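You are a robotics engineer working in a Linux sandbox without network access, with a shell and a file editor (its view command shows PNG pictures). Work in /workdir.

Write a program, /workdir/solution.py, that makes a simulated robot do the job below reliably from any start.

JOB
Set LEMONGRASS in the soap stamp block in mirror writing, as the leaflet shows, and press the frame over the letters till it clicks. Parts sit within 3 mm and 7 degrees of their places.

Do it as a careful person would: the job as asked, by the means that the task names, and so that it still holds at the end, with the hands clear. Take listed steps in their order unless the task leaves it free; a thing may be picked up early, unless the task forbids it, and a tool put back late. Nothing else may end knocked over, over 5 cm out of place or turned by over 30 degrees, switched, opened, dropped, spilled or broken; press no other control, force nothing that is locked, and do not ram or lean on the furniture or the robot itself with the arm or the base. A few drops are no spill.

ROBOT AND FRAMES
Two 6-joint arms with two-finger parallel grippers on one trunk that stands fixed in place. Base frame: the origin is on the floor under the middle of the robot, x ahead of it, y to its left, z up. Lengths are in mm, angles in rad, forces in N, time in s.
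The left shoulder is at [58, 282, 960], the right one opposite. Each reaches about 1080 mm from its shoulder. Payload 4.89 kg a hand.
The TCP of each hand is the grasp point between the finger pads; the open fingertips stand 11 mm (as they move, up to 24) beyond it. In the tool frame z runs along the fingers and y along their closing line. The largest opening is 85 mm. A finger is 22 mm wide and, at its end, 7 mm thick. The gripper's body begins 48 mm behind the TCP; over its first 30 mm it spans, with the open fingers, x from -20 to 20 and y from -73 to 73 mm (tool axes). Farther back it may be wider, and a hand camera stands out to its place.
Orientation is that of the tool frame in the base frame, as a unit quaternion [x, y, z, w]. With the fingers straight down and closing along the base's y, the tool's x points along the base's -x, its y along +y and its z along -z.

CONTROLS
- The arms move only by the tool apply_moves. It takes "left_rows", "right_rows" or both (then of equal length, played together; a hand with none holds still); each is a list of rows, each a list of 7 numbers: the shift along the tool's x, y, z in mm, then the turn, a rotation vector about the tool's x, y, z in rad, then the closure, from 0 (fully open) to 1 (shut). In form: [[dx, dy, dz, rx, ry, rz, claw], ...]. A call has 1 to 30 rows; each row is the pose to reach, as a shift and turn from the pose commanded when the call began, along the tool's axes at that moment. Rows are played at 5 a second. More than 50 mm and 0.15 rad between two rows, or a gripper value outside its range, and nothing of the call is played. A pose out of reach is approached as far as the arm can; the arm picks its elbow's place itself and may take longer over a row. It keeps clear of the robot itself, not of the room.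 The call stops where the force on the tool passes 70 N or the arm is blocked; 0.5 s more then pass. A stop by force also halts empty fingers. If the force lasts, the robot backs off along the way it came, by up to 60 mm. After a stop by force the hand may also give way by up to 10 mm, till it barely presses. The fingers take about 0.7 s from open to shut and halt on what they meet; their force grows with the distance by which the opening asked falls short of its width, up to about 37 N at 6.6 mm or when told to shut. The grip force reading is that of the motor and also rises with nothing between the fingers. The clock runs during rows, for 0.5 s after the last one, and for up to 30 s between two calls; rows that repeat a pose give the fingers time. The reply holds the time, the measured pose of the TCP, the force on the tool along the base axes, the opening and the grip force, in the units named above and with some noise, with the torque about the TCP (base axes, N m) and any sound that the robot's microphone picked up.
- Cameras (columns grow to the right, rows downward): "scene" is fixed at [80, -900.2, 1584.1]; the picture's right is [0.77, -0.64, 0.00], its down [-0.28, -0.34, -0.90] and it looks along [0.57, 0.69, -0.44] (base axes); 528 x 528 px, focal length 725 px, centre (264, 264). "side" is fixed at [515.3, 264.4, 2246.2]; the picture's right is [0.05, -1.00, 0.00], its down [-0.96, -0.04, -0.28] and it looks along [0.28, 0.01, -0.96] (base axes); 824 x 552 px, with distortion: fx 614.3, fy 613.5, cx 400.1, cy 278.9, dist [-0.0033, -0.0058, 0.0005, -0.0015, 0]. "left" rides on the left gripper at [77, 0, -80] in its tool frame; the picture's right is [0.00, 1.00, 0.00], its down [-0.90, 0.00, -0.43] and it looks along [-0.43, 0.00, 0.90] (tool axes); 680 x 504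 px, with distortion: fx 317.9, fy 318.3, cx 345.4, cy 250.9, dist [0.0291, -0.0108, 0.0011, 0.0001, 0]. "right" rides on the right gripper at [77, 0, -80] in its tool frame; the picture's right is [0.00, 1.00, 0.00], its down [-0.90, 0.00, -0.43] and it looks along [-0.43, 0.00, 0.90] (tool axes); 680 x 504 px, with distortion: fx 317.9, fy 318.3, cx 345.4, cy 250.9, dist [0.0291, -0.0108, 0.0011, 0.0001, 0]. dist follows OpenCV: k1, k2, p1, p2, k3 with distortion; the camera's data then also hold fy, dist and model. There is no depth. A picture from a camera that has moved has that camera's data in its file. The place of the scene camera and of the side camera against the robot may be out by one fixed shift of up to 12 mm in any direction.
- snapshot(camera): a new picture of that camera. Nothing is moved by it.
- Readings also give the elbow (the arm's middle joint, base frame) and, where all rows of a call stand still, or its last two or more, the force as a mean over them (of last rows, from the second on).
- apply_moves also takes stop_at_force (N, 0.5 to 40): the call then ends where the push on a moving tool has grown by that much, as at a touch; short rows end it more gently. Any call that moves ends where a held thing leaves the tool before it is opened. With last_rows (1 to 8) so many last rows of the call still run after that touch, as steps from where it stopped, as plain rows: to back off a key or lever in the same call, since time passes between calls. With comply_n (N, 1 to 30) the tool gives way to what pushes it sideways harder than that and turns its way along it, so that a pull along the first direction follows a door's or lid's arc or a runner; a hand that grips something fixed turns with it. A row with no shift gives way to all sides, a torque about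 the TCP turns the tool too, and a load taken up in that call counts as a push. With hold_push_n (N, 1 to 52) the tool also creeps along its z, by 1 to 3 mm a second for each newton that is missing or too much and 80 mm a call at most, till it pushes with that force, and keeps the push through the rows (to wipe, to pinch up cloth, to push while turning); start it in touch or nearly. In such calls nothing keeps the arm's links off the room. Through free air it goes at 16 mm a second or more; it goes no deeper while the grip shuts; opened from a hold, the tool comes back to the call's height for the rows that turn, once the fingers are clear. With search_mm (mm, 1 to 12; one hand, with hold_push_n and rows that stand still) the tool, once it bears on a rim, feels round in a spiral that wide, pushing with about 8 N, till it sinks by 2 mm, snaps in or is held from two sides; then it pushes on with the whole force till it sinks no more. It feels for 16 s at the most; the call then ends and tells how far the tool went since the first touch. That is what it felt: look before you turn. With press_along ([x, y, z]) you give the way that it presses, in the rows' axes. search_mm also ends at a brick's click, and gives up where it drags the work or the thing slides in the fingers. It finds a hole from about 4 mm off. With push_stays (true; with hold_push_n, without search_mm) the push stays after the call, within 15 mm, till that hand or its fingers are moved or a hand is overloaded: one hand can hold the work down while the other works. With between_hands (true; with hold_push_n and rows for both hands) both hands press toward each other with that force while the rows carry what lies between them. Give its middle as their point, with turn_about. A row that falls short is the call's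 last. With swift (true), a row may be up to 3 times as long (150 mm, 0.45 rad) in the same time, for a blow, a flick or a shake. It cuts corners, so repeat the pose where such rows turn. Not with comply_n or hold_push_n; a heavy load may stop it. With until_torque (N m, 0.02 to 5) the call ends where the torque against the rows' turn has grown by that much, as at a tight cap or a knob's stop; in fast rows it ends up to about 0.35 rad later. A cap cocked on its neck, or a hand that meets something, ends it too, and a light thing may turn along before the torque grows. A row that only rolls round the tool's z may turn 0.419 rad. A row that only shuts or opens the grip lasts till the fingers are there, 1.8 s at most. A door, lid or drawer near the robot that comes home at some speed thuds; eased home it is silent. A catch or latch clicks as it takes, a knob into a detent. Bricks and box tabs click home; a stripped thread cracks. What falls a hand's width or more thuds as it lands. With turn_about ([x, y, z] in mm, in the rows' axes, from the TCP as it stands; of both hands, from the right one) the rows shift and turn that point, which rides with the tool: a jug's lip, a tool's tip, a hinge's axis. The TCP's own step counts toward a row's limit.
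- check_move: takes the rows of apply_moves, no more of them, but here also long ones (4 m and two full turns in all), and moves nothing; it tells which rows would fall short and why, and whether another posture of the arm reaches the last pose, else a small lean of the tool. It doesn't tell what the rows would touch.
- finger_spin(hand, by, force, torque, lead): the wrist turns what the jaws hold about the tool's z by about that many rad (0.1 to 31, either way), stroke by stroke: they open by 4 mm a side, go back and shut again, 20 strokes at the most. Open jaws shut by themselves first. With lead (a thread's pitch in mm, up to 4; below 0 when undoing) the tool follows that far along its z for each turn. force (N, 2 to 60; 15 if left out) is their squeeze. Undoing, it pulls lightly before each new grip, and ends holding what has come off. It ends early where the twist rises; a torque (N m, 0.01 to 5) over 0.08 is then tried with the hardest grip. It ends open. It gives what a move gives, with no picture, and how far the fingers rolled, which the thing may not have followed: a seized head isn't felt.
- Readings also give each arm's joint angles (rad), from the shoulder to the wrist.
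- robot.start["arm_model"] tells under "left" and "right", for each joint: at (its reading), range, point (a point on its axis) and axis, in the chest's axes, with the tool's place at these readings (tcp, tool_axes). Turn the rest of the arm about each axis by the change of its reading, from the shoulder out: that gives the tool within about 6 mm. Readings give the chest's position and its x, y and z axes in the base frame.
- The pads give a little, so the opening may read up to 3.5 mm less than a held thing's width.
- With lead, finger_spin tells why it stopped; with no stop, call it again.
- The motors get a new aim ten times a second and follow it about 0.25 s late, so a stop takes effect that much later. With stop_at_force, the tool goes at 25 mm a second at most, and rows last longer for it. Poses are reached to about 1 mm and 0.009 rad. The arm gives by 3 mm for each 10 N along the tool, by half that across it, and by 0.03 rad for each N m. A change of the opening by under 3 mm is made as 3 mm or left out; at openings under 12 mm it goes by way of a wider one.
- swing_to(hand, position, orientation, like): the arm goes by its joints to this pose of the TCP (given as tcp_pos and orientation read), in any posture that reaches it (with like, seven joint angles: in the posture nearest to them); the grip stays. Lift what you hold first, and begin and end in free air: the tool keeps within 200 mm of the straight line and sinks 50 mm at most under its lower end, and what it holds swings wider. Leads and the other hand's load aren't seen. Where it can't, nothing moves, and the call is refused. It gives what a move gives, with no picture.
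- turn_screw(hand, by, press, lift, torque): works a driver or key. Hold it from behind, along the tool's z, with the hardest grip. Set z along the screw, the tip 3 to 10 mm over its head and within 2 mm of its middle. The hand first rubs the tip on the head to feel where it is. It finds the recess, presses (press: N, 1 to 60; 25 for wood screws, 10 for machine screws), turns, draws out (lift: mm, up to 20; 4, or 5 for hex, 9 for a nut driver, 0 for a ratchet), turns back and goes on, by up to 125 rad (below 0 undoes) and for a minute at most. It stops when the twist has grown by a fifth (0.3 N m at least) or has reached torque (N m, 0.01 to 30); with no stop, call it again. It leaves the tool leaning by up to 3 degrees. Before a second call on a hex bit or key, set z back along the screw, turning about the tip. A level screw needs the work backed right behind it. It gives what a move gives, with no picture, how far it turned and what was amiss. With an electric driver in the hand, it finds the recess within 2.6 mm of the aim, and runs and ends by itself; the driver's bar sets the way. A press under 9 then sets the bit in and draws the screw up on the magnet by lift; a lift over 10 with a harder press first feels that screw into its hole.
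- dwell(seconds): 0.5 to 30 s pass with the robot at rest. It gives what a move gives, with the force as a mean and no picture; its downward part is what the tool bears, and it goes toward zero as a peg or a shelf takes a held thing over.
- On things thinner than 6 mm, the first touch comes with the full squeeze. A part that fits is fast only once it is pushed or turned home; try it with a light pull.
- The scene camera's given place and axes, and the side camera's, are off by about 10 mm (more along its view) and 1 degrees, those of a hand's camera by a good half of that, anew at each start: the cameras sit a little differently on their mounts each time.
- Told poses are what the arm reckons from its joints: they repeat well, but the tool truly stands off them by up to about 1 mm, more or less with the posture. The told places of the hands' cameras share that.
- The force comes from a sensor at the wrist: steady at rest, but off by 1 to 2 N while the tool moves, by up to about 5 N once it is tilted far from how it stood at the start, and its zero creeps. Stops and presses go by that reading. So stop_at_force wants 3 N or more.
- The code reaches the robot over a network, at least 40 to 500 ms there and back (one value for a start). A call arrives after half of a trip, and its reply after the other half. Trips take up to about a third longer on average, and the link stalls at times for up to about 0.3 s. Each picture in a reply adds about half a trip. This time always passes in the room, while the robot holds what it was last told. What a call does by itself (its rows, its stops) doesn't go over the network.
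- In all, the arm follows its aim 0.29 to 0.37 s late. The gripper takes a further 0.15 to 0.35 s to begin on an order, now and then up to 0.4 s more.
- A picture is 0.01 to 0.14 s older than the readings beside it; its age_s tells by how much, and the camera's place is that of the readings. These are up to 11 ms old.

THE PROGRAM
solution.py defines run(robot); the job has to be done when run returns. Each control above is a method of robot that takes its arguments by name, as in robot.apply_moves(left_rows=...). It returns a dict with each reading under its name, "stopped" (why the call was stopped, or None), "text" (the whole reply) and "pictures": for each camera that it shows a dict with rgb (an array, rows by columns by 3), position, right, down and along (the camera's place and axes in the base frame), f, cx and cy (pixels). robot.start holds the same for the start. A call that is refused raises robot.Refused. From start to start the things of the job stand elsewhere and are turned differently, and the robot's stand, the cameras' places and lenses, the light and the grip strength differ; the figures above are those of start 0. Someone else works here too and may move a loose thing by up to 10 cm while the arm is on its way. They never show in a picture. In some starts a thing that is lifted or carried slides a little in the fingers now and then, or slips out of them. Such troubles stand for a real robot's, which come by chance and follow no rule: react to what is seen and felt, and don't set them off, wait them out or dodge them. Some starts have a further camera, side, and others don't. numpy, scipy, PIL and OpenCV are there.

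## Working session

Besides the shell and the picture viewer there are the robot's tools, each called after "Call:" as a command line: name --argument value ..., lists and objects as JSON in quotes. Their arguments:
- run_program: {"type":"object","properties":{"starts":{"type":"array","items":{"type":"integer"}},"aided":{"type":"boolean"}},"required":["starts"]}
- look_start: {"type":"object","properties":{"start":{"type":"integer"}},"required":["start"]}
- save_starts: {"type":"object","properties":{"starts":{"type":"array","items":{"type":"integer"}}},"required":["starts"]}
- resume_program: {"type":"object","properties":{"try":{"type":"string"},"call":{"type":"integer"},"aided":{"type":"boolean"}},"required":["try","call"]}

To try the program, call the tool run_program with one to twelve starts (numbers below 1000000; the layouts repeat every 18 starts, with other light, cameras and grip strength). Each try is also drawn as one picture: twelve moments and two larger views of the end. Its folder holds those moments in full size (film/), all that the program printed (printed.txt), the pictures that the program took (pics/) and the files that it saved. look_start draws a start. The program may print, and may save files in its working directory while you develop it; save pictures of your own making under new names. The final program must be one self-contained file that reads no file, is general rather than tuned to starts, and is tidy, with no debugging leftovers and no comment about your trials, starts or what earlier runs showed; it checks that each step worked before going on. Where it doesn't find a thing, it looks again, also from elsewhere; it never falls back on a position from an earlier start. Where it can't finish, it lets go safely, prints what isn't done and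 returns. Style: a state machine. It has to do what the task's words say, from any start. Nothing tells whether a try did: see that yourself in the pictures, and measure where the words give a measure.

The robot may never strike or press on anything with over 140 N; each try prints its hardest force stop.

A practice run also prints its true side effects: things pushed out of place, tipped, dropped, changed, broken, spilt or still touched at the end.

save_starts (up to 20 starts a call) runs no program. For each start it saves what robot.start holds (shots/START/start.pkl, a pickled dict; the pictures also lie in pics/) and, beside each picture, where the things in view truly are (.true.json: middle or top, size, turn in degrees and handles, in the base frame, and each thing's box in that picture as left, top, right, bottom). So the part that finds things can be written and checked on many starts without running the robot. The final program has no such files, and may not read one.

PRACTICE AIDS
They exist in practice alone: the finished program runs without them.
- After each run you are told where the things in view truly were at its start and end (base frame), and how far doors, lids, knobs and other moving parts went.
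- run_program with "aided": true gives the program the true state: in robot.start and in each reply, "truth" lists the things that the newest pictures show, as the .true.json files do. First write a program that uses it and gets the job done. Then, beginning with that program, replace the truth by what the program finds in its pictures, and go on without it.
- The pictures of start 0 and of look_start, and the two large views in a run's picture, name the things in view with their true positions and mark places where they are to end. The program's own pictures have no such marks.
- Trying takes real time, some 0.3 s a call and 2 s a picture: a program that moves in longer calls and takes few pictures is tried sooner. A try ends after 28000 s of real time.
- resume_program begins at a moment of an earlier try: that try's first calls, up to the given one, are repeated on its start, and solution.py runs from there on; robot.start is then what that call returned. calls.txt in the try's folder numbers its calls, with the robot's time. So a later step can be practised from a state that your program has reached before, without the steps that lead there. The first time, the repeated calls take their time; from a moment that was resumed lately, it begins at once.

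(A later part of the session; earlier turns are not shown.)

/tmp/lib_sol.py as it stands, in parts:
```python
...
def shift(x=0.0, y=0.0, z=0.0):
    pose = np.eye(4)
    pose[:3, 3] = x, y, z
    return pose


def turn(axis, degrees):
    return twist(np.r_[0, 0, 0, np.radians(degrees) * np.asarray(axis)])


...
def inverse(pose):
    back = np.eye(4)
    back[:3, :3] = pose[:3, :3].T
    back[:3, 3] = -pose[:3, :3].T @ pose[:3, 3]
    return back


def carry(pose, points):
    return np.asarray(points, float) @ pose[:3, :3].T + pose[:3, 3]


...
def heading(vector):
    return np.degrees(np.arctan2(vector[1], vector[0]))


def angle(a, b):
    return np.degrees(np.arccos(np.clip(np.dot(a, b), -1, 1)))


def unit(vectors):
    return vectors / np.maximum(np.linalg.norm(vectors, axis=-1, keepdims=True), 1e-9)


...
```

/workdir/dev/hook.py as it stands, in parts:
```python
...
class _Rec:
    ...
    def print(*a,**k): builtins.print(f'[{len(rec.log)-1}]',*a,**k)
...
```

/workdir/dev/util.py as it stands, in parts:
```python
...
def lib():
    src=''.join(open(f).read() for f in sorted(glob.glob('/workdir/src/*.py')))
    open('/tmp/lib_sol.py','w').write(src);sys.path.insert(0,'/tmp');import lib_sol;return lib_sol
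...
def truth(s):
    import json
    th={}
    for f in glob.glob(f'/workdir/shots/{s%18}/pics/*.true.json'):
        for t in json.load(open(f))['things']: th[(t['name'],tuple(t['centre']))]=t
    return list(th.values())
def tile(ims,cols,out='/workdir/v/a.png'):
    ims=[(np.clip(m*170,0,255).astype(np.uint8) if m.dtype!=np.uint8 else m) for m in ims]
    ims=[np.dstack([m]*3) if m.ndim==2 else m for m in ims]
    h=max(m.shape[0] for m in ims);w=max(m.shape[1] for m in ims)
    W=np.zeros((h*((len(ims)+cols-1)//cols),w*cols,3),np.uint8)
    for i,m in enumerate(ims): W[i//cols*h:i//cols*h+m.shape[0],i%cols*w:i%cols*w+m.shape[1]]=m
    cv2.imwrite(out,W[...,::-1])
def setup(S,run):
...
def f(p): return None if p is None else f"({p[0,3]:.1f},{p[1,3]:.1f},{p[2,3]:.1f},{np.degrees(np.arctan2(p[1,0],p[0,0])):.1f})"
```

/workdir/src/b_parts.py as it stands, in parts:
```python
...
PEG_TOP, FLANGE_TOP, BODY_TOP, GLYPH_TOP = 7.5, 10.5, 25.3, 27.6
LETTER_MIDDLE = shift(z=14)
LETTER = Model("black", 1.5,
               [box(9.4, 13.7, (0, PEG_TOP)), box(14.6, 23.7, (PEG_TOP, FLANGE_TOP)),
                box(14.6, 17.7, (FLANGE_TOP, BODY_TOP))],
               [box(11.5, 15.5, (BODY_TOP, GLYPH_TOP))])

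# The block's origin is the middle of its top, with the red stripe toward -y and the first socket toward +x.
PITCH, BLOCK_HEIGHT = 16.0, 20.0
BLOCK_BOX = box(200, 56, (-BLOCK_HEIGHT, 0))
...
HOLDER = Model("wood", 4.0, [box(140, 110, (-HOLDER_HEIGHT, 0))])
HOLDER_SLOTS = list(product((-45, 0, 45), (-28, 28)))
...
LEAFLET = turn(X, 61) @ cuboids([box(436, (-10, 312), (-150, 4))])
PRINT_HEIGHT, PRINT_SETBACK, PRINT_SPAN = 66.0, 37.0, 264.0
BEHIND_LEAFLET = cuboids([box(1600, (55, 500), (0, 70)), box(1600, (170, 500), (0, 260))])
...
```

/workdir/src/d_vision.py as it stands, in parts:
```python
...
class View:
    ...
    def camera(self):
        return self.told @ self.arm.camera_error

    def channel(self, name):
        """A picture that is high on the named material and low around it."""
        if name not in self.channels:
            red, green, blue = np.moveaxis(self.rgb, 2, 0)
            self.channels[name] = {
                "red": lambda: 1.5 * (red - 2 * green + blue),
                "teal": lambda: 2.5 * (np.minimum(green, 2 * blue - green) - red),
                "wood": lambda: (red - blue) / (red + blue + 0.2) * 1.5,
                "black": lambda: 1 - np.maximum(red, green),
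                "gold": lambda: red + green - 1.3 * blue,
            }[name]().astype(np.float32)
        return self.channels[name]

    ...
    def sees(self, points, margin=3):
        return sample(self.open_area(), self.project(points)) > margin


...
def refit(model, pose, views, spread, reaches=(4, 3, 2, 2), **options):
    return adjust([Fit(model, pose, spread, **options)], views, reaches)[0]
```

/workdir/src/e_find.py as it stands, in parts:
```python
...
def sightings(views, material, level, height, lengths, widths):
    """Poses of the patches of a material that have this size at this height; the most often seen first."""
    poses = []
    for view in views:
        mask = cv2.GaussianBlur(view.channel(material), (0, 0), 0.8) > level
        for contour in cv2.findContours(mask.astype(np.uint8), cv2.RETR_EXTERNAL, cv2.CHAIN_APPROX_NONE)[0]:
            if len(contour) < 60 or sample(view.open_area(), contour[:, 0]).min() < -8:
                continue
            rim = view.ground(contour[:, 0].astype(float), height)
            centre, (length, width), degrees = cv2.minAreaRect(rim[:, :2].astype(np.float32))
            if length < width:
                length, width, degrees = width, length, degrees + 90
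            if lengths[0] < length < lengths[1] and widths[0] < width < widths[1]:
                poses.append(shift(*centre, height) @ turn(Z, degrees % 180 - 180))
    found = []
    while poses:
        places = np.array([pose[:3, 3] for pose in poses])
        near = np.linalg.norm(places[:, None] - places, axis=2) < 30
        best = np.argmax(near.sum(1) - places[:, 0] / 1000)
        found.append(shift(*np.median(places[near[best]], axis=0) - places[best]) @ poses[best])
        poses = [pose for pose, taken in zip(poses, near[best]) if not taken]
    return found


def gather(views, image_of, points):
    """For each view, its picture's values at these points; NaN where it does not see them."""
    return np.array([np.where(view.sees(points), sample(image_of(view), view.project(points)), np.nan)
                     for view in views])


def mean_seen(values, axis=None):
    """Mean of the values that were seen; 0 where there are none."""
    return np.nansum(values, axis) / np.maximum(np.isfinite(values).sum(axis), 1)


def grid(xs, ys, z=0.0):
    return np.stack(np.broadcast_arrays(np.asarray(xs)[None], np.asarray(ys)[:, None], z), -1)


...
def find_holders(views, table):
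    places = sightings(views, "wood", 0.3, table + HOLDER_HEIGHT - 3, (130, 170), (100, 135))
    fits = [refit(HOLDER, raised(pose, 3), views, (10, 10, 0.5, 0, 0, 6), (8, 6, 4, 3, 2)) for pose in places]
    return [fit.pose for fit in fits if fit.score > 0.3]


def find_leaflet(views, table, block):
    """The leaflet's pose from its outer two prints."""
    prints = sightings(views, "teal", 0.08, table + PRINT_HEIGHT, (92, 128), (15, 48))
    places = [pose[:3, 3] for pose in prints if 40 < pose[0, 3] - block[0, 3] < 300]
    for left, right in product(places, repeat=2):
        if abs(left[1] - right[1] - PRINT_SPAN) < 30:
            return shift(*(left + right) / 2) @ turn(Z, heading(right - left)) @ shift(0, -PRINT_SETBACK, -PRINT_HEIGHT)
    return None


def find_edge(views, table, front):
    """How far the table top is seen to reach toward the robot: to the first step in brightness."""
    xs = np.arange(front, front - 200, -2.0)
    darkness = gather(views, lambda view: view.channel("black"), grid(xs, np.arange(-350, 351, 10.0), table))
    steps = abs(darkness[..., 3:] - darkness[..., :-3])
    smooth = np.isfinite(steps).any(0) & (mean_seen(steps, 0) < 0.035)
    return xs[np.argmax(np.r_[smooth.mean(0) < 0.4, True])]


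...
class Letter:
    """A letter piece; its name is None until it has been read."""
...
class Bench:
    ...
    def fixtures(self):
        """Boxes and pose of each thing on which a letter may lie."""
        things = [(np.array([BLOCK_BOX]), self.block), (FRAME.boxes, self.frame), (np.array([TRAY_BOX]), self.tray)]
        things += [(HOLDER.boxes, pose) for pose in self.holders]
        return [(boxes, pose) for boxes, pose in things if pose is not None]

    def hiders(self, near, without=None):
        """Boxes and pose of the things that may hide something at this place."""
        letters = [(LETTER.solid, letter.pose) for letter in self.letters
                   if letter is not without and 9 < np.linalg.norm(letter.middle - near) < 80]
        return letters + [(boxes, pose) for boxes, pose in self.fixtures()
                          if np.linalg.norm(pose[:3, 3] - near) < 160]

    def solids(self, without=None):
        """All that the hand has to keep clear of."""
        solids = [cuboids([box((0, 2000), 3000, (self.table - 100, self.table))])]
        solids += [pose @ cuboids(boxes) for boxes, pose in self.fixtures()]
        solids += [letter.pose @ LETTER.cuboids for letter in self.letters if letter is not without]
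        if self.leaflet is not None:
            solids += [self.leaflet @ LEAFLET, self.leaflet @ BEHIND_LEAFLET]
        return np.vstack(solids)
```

View /workdir/v/a.png

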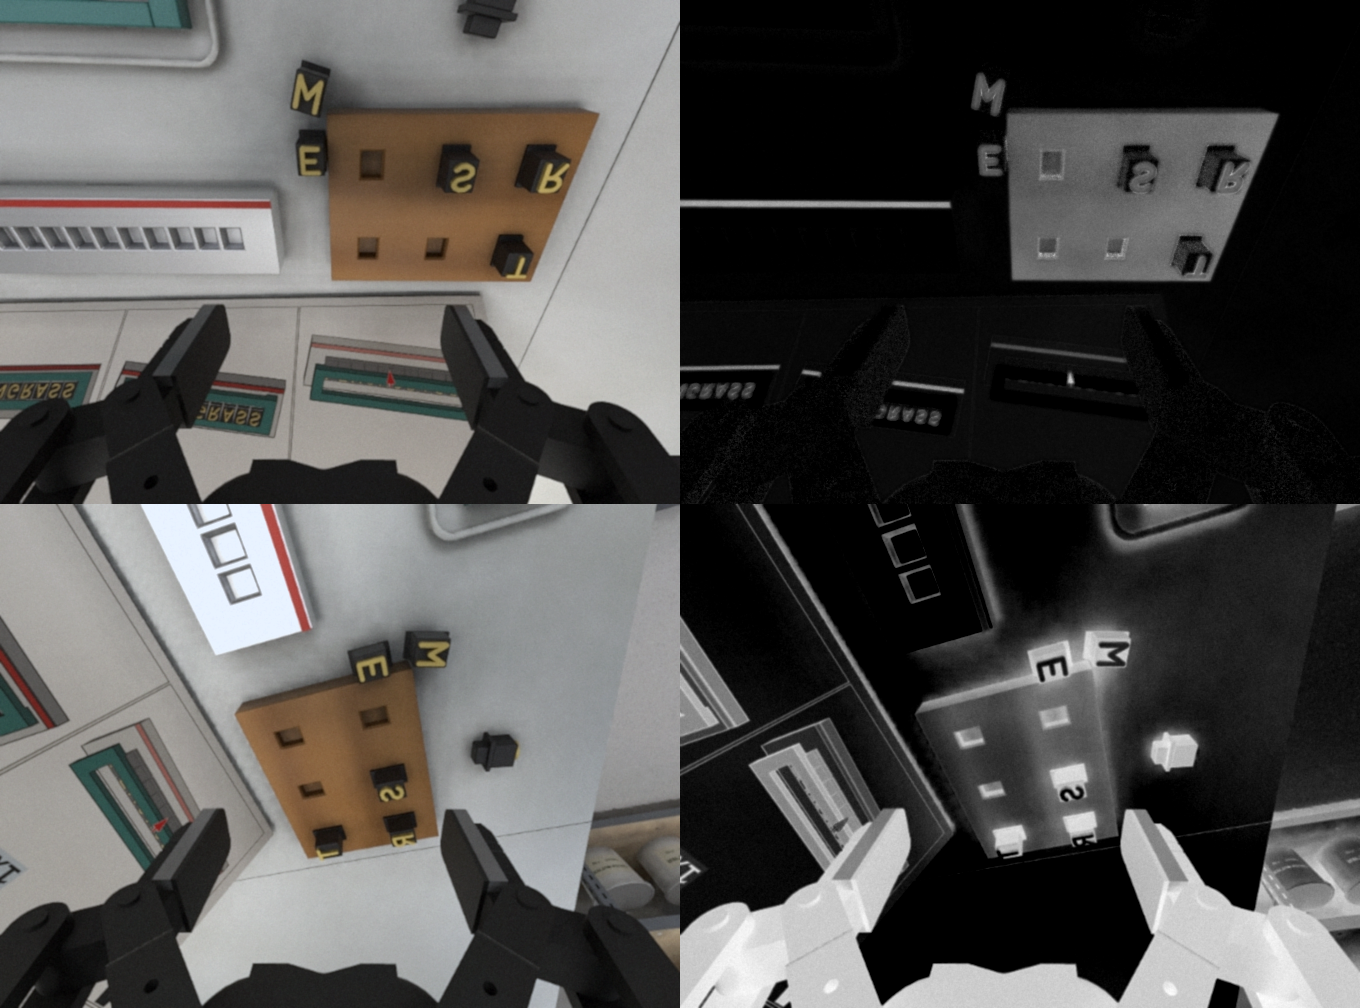

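```bash
cd /workdir; python - <<'E'
p='src/e_find.py';s=open(p).read()
s=s.replace('''        places = np.array([pose[:3, 3] for pose in poses])
        near = np.linalg.norm(places[:, None] - places, axis=2) < 30
''','''        places, ways = np.array(poses)[:, :3, 3], np.array(poses)[:, :3, 0]
        near = (np.linalg.norm(places[:, None] - places, axis=2) < 30) & (abs(ways @ ways.T) > 0.97)
''')
i=s.index('def find_leaflet');j=s.index('def find_edge')
s=s[:i]+'''def find_leaflet(views, table, block):
    """The leaflet's pose from its outer two prints, set right by the dark line along its foot."""
    def line(pose):
        darkness = gather(views, lambda view: view.channel("black"), carry(pose, grid(range(-190, 191, 20), (-4, 0, 4))))
        return mean_seen(darkness[:, 1] - np.maximum(darkness[:, 0], darkness[:, 2]))

    prints = sightings(views, "teal", 0.08, table + PRINT_HEIGHT, (92, 128), (15, 48))
    places = [pose[:3, 3] for pose in prints if 40 < pose[0, 3] - block[0, 3] < 300]
    for left, right in product(places, repeat=2):
        if abs(left[1] - right[1] - PRINT_SPAN) < 30 and abs(left[0] - right[0]) < 60:
            rough = shift(*(left + right) / 2 - PRINT_HEIGHT * Z) @ turn(Z, heading(right - left))
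            return max((rough @ shift(y=back - PRINT_SETBACK) @ turn(Z, degrees)
                        for back, degrees in product(range(-10, 11, 2), range(-4, 5))), key=line)
    return None


'''+s[j:]
s=s.replace('''    return [fit.pose for fit in fits if fit.score > 0.3]''','''    return [fit.pose for fit in fits if fit.score > 0.35]''')
s=s.replace('''    def solids(self''','''    def support(self, places):
        """The height of what lies under these places."""
        heights = np.full(places.shape[:-1], self.table)
        for boxes, pose in self.fixtures():
            local = carry(inverse(pose), places)[..., :2]
            for low, high in boxes:
                over = ((local > low[:2]) & (local < high[:2])).all(-1)
                heights[over] = np.maximum(heights[over], pose[2, 3] + high[2])
        return heights

    def solids(self''')
open(p,'w').write(s)

p='src/b_parts.py';s=open(p).read()
s=s.replace("66.0, 37.0, 264.0","66.0, 30.0, 264.0")
s=s.replace('''
# The block's origin''','''
# The ways in which a letter rests on a level top, with its middle over the origin.
UPRIGHT = np.eye(4)
FLAT = shift(z=7.3) @ turn(Y, 90) @ inverse(LETTER_MIDDLE)
ON_EDGE = shift(z=10.9) @ turn(X, 101.5) @ inverse(LETTER_MIDDLE)


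def arc(x, y, wide, high, first, last):
    angles = np.radians(np.linspace(first, last, 16))
    return list(zip(x + wide * np.cos(angles), y + high * np.sin(angles)))


# The strokes of the glyphs as they print; on a letter they are mirrored.
STROKE_WIDTH = 2.9
STROKES = {
    "A": [[(-5, -6.5), (0, 6.5), (5, -6.5)], [(-3.3, -2.5), (3.3, -2.5)]],
    "E": [[(4.3, 6.5), (-4, 6.5), (-4, -6.5), (4.3, -6.5)], [(-4, 0), (2.5, 0)]],
    "G": [arc(0, 0, 4.8, 6.5, 46, 350) + [(0.7, -1.2)]],
    "L": [[(-4, 6.5), (-4, -6.5), (4.3, -6.5)]],
    "M": [[(-4.9, -6.5), (-4.9, 6.5), (0, -1.8), (4.9, 6.5), (4.9, -6.5)]],
    "N": [[(-4.4, -6.5), (-4.4, 6.5), (4.4, -6.5), (4.4, 6.5)]],
    "O": [arc(0, 0, 4.8, 6.5, 0, 360)],
    "P": [[(-4, -6.5), (-4, 6.5), *arc(0.6, 2.75, 3.7, 3.75, 90, -90), (-4, -1)]],
    "R": [[(-4, -6.5), (-4, 6.5), *arc(0.8, 3, 3.6, 3.5, 90, -90), (-4, -0.5)], [(0, -0.5), (4.5, -6.5)]],
    "S": [arc(0, 3.25, 4.1, 3.25, 10, 270) + arc(0, -3.25, 4.1, 3.25, 90, -170)],
    "T": [[(-4.7, 6.5), (4.7, 6.5)], [(0, 6.5), (0, -6.5)]],
}

# The block's origin''')
open(p,'w').write(s)
p='src/d_vision.py';s=open(p).read()
s=s.replace('''                "gold": lambda''','''                "ink": lambda: cv2.morphologyEx(self.channel("black"), cv2.MORPH_CLOSE, np.ones((7, 7))) > 0.68,
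                "gold": lambda''')
open(p,'w').write(s)
E
cat > src/f_letters.py <<'E'

# ---------------------------------------------------------------- finding and reading the letters

GOOD_FIT, GOOD_READING = 0.5, 0.6


def best_views(views, place, count, steepest=65):
    """The nearest views of a place that look at it from different sides."""
    def way(view):
        return view.camera[:3, 3] - place

    chosen = []
    for view in sorted(views, key=lambda view: np.linalg.norm(way(view))):
        if (len(chosen) < count and angle(unit(way(view)), Z) < steepest and view.sees(place[None], 25)[0]
                and all(angle(unit(way(view)), unit(way(other))) > 14 for other in chosen)):
            chosen.append(view)
    return chosen


@lru_cache(maxsize=None)
def glyph(name):
    """A glyph over the letter's own x and y, at 2 pixels a millimetre."""
    image = np.zeros((170, 140), np.uint8)
    strokes = [np.round(np.array(stroke) * (-10, 10) + (70, 85)).astype(np.int32) for stroke in STROKES[name]]
    cv2.polylines(image, strokes, False, 255, round(10 * STROKE_WIDTH))
    return cv2.GaussianBlur(cv2.resize(image, (28, 34), interpolation=cv2.INTER_AREA).astype(np.float32), (0, 0), 0.8)


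def read(pose, views):
    """The glyph's name, or None if it is unclear, and the letter's pose with y toward the glyph's top."""
    face = pose @ shift(z=GLYPH_TOP - 0.4)
    points = carry(face, grid(np.arange(-7.75, 8, 0.5), np.arange(-9.25, 9.5, 0.5)))
    views = [view for view in views if angle(unit(view.camera[:3, 3] - face[:3, 3]), face[:3, 2]) < 52]
    if not views:
        return None, pose
    image = mean_seen(gather(views, lambda view: view.channel("gold"), points), 0).astype(np.float32)
    ways = [(pose, image), (pose @ turn(Z, 180), image[::-1, ::-1].copy())]
    # A glyph that looks alike both ways round is taken to stand with its top away from the robot.
    readings = sorted(((cv2.matchTemplate(turned, glyph(name), cv2.TM_CCOEFF_NORMED).max() + 0.005 * way[0, 1],
                        name, way) for name in STROKES for way, turned in ways), key=lambda reading: -reading[0])
    score, name, way = readings[0]
    rival = next(reading[0] for reading in readings if reading[1] != name)
    read.last = score, rival, image
    return (name, way) if score > GOOD_READING and score > rival + 0.04 else (None, pose)


def refit_letter(pose, views, hiders, spread, reaches=(4, 3, 2, 2)):
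    return refit(LETTER, pose, views, spread, reaches, axes=shift(*(pose @ LETTER_MIDDLE)[:3, 3]), others=hiders)


def seek_letter(place, views, hiders):
    """The best fit of a letter that rests in any way over this place."""
    guesses = [shift(*place) @ turn(Z, yaw) @ stance
               for stance, turns in ((UPRIGHT, 180), (FLAT, 360), (ON_EDGE, 360)) for yaw in range(0, turns, 30)]
    fits = [refit_letter(guess, views[:3], hiders, (5, 5, 0.1, 0, 0, 15), (8, 6, 4)) for guess in guesses]
    fits = sorted(fits, key=lambda fit: -fit.score)[:6]
    best = max((refit_letter(fit.pose, views, hiders, (3, 3, 0.3, 0, 0, 8)) for fit in fits), key=lambda fit: fit.score)
    if best.score < 0.6:
        leaning = max((refit_letter(fit.pose, views, hiders, (5, 5, 5, 25, 25, 15), (10, 8, 6, 5, 4, 3, 2, 2))
                       for fit in fits), key=lambda fit: fit.score)
        best = leaning if leaning.score > best.score + 0.1 else best
    return best


def inked(views, points):
    """For each point, the share of the views that show a letter there."""
    return mean_seen(gather(views, lambda view: view.channel("ink"), points), 0)


def stands_at(pose, views):
    """Whether the pictures show a letter at this pose."""
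    return inked(views, carry(pose, grid((-3, 3), (-5, 5), 20))).mean() > 0.6


def dark_places(views, bench):
    """Places where all pictures show something of a letter's size that is not yet known."""
    xs, ys = np.arange(bench.edge, bench.leaflet[0, 3] + 70, 2.5), np.arange(-520, 520, 2.5)
    places = grid(xs, ys)
    places[..., 2] = bench.support(places)
    votes = cv2.GaussianBlur(inked(views, places + 10 * Z), (0, 0), 1.6)
    behind = carry(inverse(bench.leaflet), places)
    votes[(abs(behind[..., 0]) < 205) & (behind[..., 1] > 10)] = 0
    for letter in bench.letters:
        votes[np.linalg.norm(places - letter.middle, axis=2) < 21] = 0
    found = []
    while votes.max() > 0.6 and len(found) < 16:
        distances = np.linalg.norm(places[..., :2] - places.reshape(-1, 3)[votes.argmax(), :2], axis=2)
        weights = (distances < 13) * (votes - 0.45).clip(0)
        found.append(np.r_[np.tensordot(weights, places[..., :2]) / weights.sum(), places[distances == 0][0, 2]])
        votes[np.linalg.norm(places[..., :2] - found[-1][:2], axis=2) < 19] = 0
        votes[distances < 13] = 0
    return found
E
cd dev; cat > s8.py <<'E'
from util import *
import time
S=lib();from lib_sol import *
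ims=[]
for r in sys.argv[1:]:
    link,arms,V,B=setup(S,r);s=int(r.split('start')[1]);print(r,len(B.holders),f(B.leaflet))
    T=[t for t in truth(s) if t['name'].startswith('letter')]
    def rep(l,sc):
        t=min(T,key=lambda t:np.linalg.norm(l.middle-t['centre']));e=l.middle-t['centre']
        sr=getattr(read,'last',(0,0,None));read.last=(0,0,None)
        if sr[2] is not None: ims.append(cv2.resize(sr[2][::-1,::-1].copy(),None,fx=3,fy=3))
        return f"{t['name'][-1]}/{l.name} t{t['tilt']}/{angle(l.pose[:3,2],Z):.0f} e{np.linalg.norm(e):.1f} fit{sc:.2f} rd{sr[0]:.2f}/{sr[1]:.2f}"+(f" dy{(heading(l.pose[:3,0])-t['yaw']+180)%360-180:.0f}" if t['tilt']==0 else '')
    o=[]
    for h in B.holders:
        for x,y in HOLDER_SLOTS:
            p=h@shift(x,y,-PEG_TOP);W=best_views(V,p[:3,3]+20*Z,4)
            if stands_at(p,W):
                ft=refit_letter(p,W,[(HOLDER.boxes,h)],(1,1,.3,0,0,2),(3,2,2));n,p=read(ft.pose,W);l=Letter(p,n,True);B.letters.append(l);o.append(rep(l,ft.score))
    print('  ',' | '.join(o));t0=time.time()
    for pl in dark_places(V,B):
        W=best_views(V,pl+10*Z,4);ft=seek_letter(pl,W,B.hiders(pl+10*Z));n,p=read(ft.pose,best_views(V,pl+10*Z,9));l=Letter(p,n);print('    ',pl.round(),len(W),rep(l,ft.score))
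        if ft.score>.45: B.letters.append(l)
    print('   time',round(time.time()-t0,1),len(B.letters))
tile(ims,14)
E
python s8.py 007_start11 008_start0 008_start3 008_start14 008_start15 2>&1 | grep -v Warn
```

```text
007_start11 2 (917.4,54.7,898.9,-88.0)
   g/G t0/0 e0.5 fit0.92 rd0.84/0.67 dy0 | p/P t0/0 e0.3 fit0.89 rd0.95/0.74 dy0 | r/T t0/0 e56.2 fit0.70 rd0.96/0.32 dy0
     [ 813. -310.  899.] 4 a/None t90/90 e0.7 fit0.86 rd0.00/0.00
     [766. 138. 899.] 4 m/M t0/0 e0.8 fit0.79 rd0.92/0.74 dy0
     [729. 222. 899.] 4 o/None t90/90 e0.5 fit0.79 rd0.00/0.00
     [802. -89. 899.] 4 n/None t90/90 e0.7 fit0.80 rd0.00/0.00
     [ 800. -192.  917.] 4 l/L t0/0 e0.2 fit0.90 rd0.90/0.58 dy-0
     [795. 136. 899.] 4 e/E t0/0 e1.2 fit0.56 rd0.93/0.65 dy3
     [798. 258. 917.] 4 r/None t0/102 e4.8 fit0.31 rd0.00/0.00 dy179
     [798. 214. 917.] 4 s/S t0/1 e0.6 fit0.77 rd0.93/0.71 dy0
     [ 850. -108.  899.] 4 s/None t102/102 e0.8 fit0.73 rd0.00/0.00
   time 5.6 11
008_start0 2 (867.4,32.1,900.1,-88.5)
   r/R t0/0 e1.1 fit0.83 rd0.96/0.80 dy0 | t/T t0/0 e1.1 fit0.87 rd0.98/0.33 dy0 | s/S t0/0 e1.0 fit0.90 rd0.95/0.72 dy0 | e/E t0/0 e0.7 fit0.86 rd0.95/0.68 dy0 | o/O t0/0 e0.9 fit0.91 rd0.96/0.75 dy0 | a/A t0/0 e1.0 fit0.92 rd0.97/0.33 dy-0 | s/S t0/0 e1.0 fit0.93 rd0.86/0.64 dy-0 | p/P t0/0 e0.8 fit0.90 rd0.95/0.73 dy-0
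     [ 873. -290.  900.] 4 l/None t90/90 e0.8 fit0.93 rd0.00/0.00
     [ 771. -307.  900.] 4 n/None t90/90 e1.0 fit0.92 rd0.00/0.00
     [649. -90. 900.] 4 g/None t102/101 e1.3 fit0.93 rd0.00/0.00
     [768. 138. 900.] 4 m/None t102/102 e0.8 fit0.60 rd0.00/0.00
   time 2.0 12
008_start3 2 (909.1,-54.9,900.7,-88.1)
   r/R t0/0 e0.8 fit0.91 rd0.95/0.79 dy1 | r/T t0/0 e56.1 fit0.88 rd0.98/0.30 dy1 | s/S t0/0 e1.0 fit0.94 rd0.92/0.71 dy1 | o/O t0/0 e0.9 fit0.88 rd0.95/0.75 dy-0 | a/A t0/0 e0.7 fit0.92 rd0.97/0.35 dy-0 | g/G t0/0 e0.7 fit0.92 rd0.88/0.71 dy-0 | l/L t0/0 e0.8 fit0.83 rd0.96/0.60 dy-0 | s/S t0/0 e0.6 fit0.89 rd0.89/0.67 dy0 | p/P t0/0 e0.7 fit0.90 rd0.96/0.75 dy0 | n/N t0/0 e0.7 fit0.92 rd0.91/0.68 dy-0
     [897. 203. 901.] 4 e/None t102/102 e0.4 fit0.95 rd0.00/0.00
     [822.  23. 901.] 4 m/T t102/102 e0.6 fit0.88 rd0.60/0.52
   time 1.3 12
008_start14 2 (766.1,-37.0,900.1,-88.4)
   a/A t0/0 e0.2 fit0.88 rd0.97/0.34 dy0 | g/G t0/0 e0.2 fit0.94 rd0.88/0.71 dy0 | l/L t0/0 e0.7 fit0.87 rd0.95/0.59 dy0 | s/S t0/0 e0.7 fit0.89 rd0.87/0.66 dy-0 | p/P t0/0 e0.1 fit0.91 rd0.95/0.74 dy0 | r/R t0/0 e0.8 fit0.74 rd0.96/0.79 dy1 | t/T t0/0 e1.6 fit0.86 rd0.97/0.29 dy0 | s/S t0/0 e1.3 fit0.66 rd0.94/0.71 dy0 | e/E t0/0 e1.5 fit0.79 rd0.95/0.69 dy1 | o/O t0/0 e1.6 fit0.71 rd0.93/0.72 dy0
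     [ 782. -317.  900.] 4 n/None t102/102 e0.7 fit0.92 rd0.00/0.00
     [590.  73. 900.] 4 m/None t102/102 e1.1 fit0.77 rd0.00/0.00
   time 1.0 12
008_start15 2 (866.2,-5.2,899.4,-89.5)
   a/A t0/0 e0.5 fit0.91 rd0.97/0.33 dy-0 | g/G t0/0 e0.5 fit0.92 rd0.87/0.70 dy-0 | p/P t0/0 e0.7 fit0.87 rd0.96/0.74 dy0 | r/R t0/0 e0.4 fit0.84 rd0.96/0.80 dy-0 | e/T t0/0 e47.2 fit0.87 rd0.98/0.30 dy78 | o/O t0/0 e0.4 fit0.90 rd0.94/0.75 dy-0
     [ 717. -298.  899.] 4 n/None t90/90 e0.7 fit0.89 rd0.00/0.00
     [846. 289. 899.] 4 e/E t0/0 e0.5 fit0.92 rd0.91/0.64 dy-0
     [ 818. -109.  899.] 4 l/L t0/0 e0.7 fit0.90 rd0.91/0.52 dy0
     [675. 244. 899.] 4 m/None t90/90 e0.3 fit0.88 rd0.00/0.00
     [732. 136. 899.] 4 s/S t0/0 e0.4 fit0.79 rd0.94/0.73 dy0
     [ 685. -201.  899.] 4 s/None t102/102 e1.4 fit0.95 rd0.00/0.00
   time 3.0 12
```

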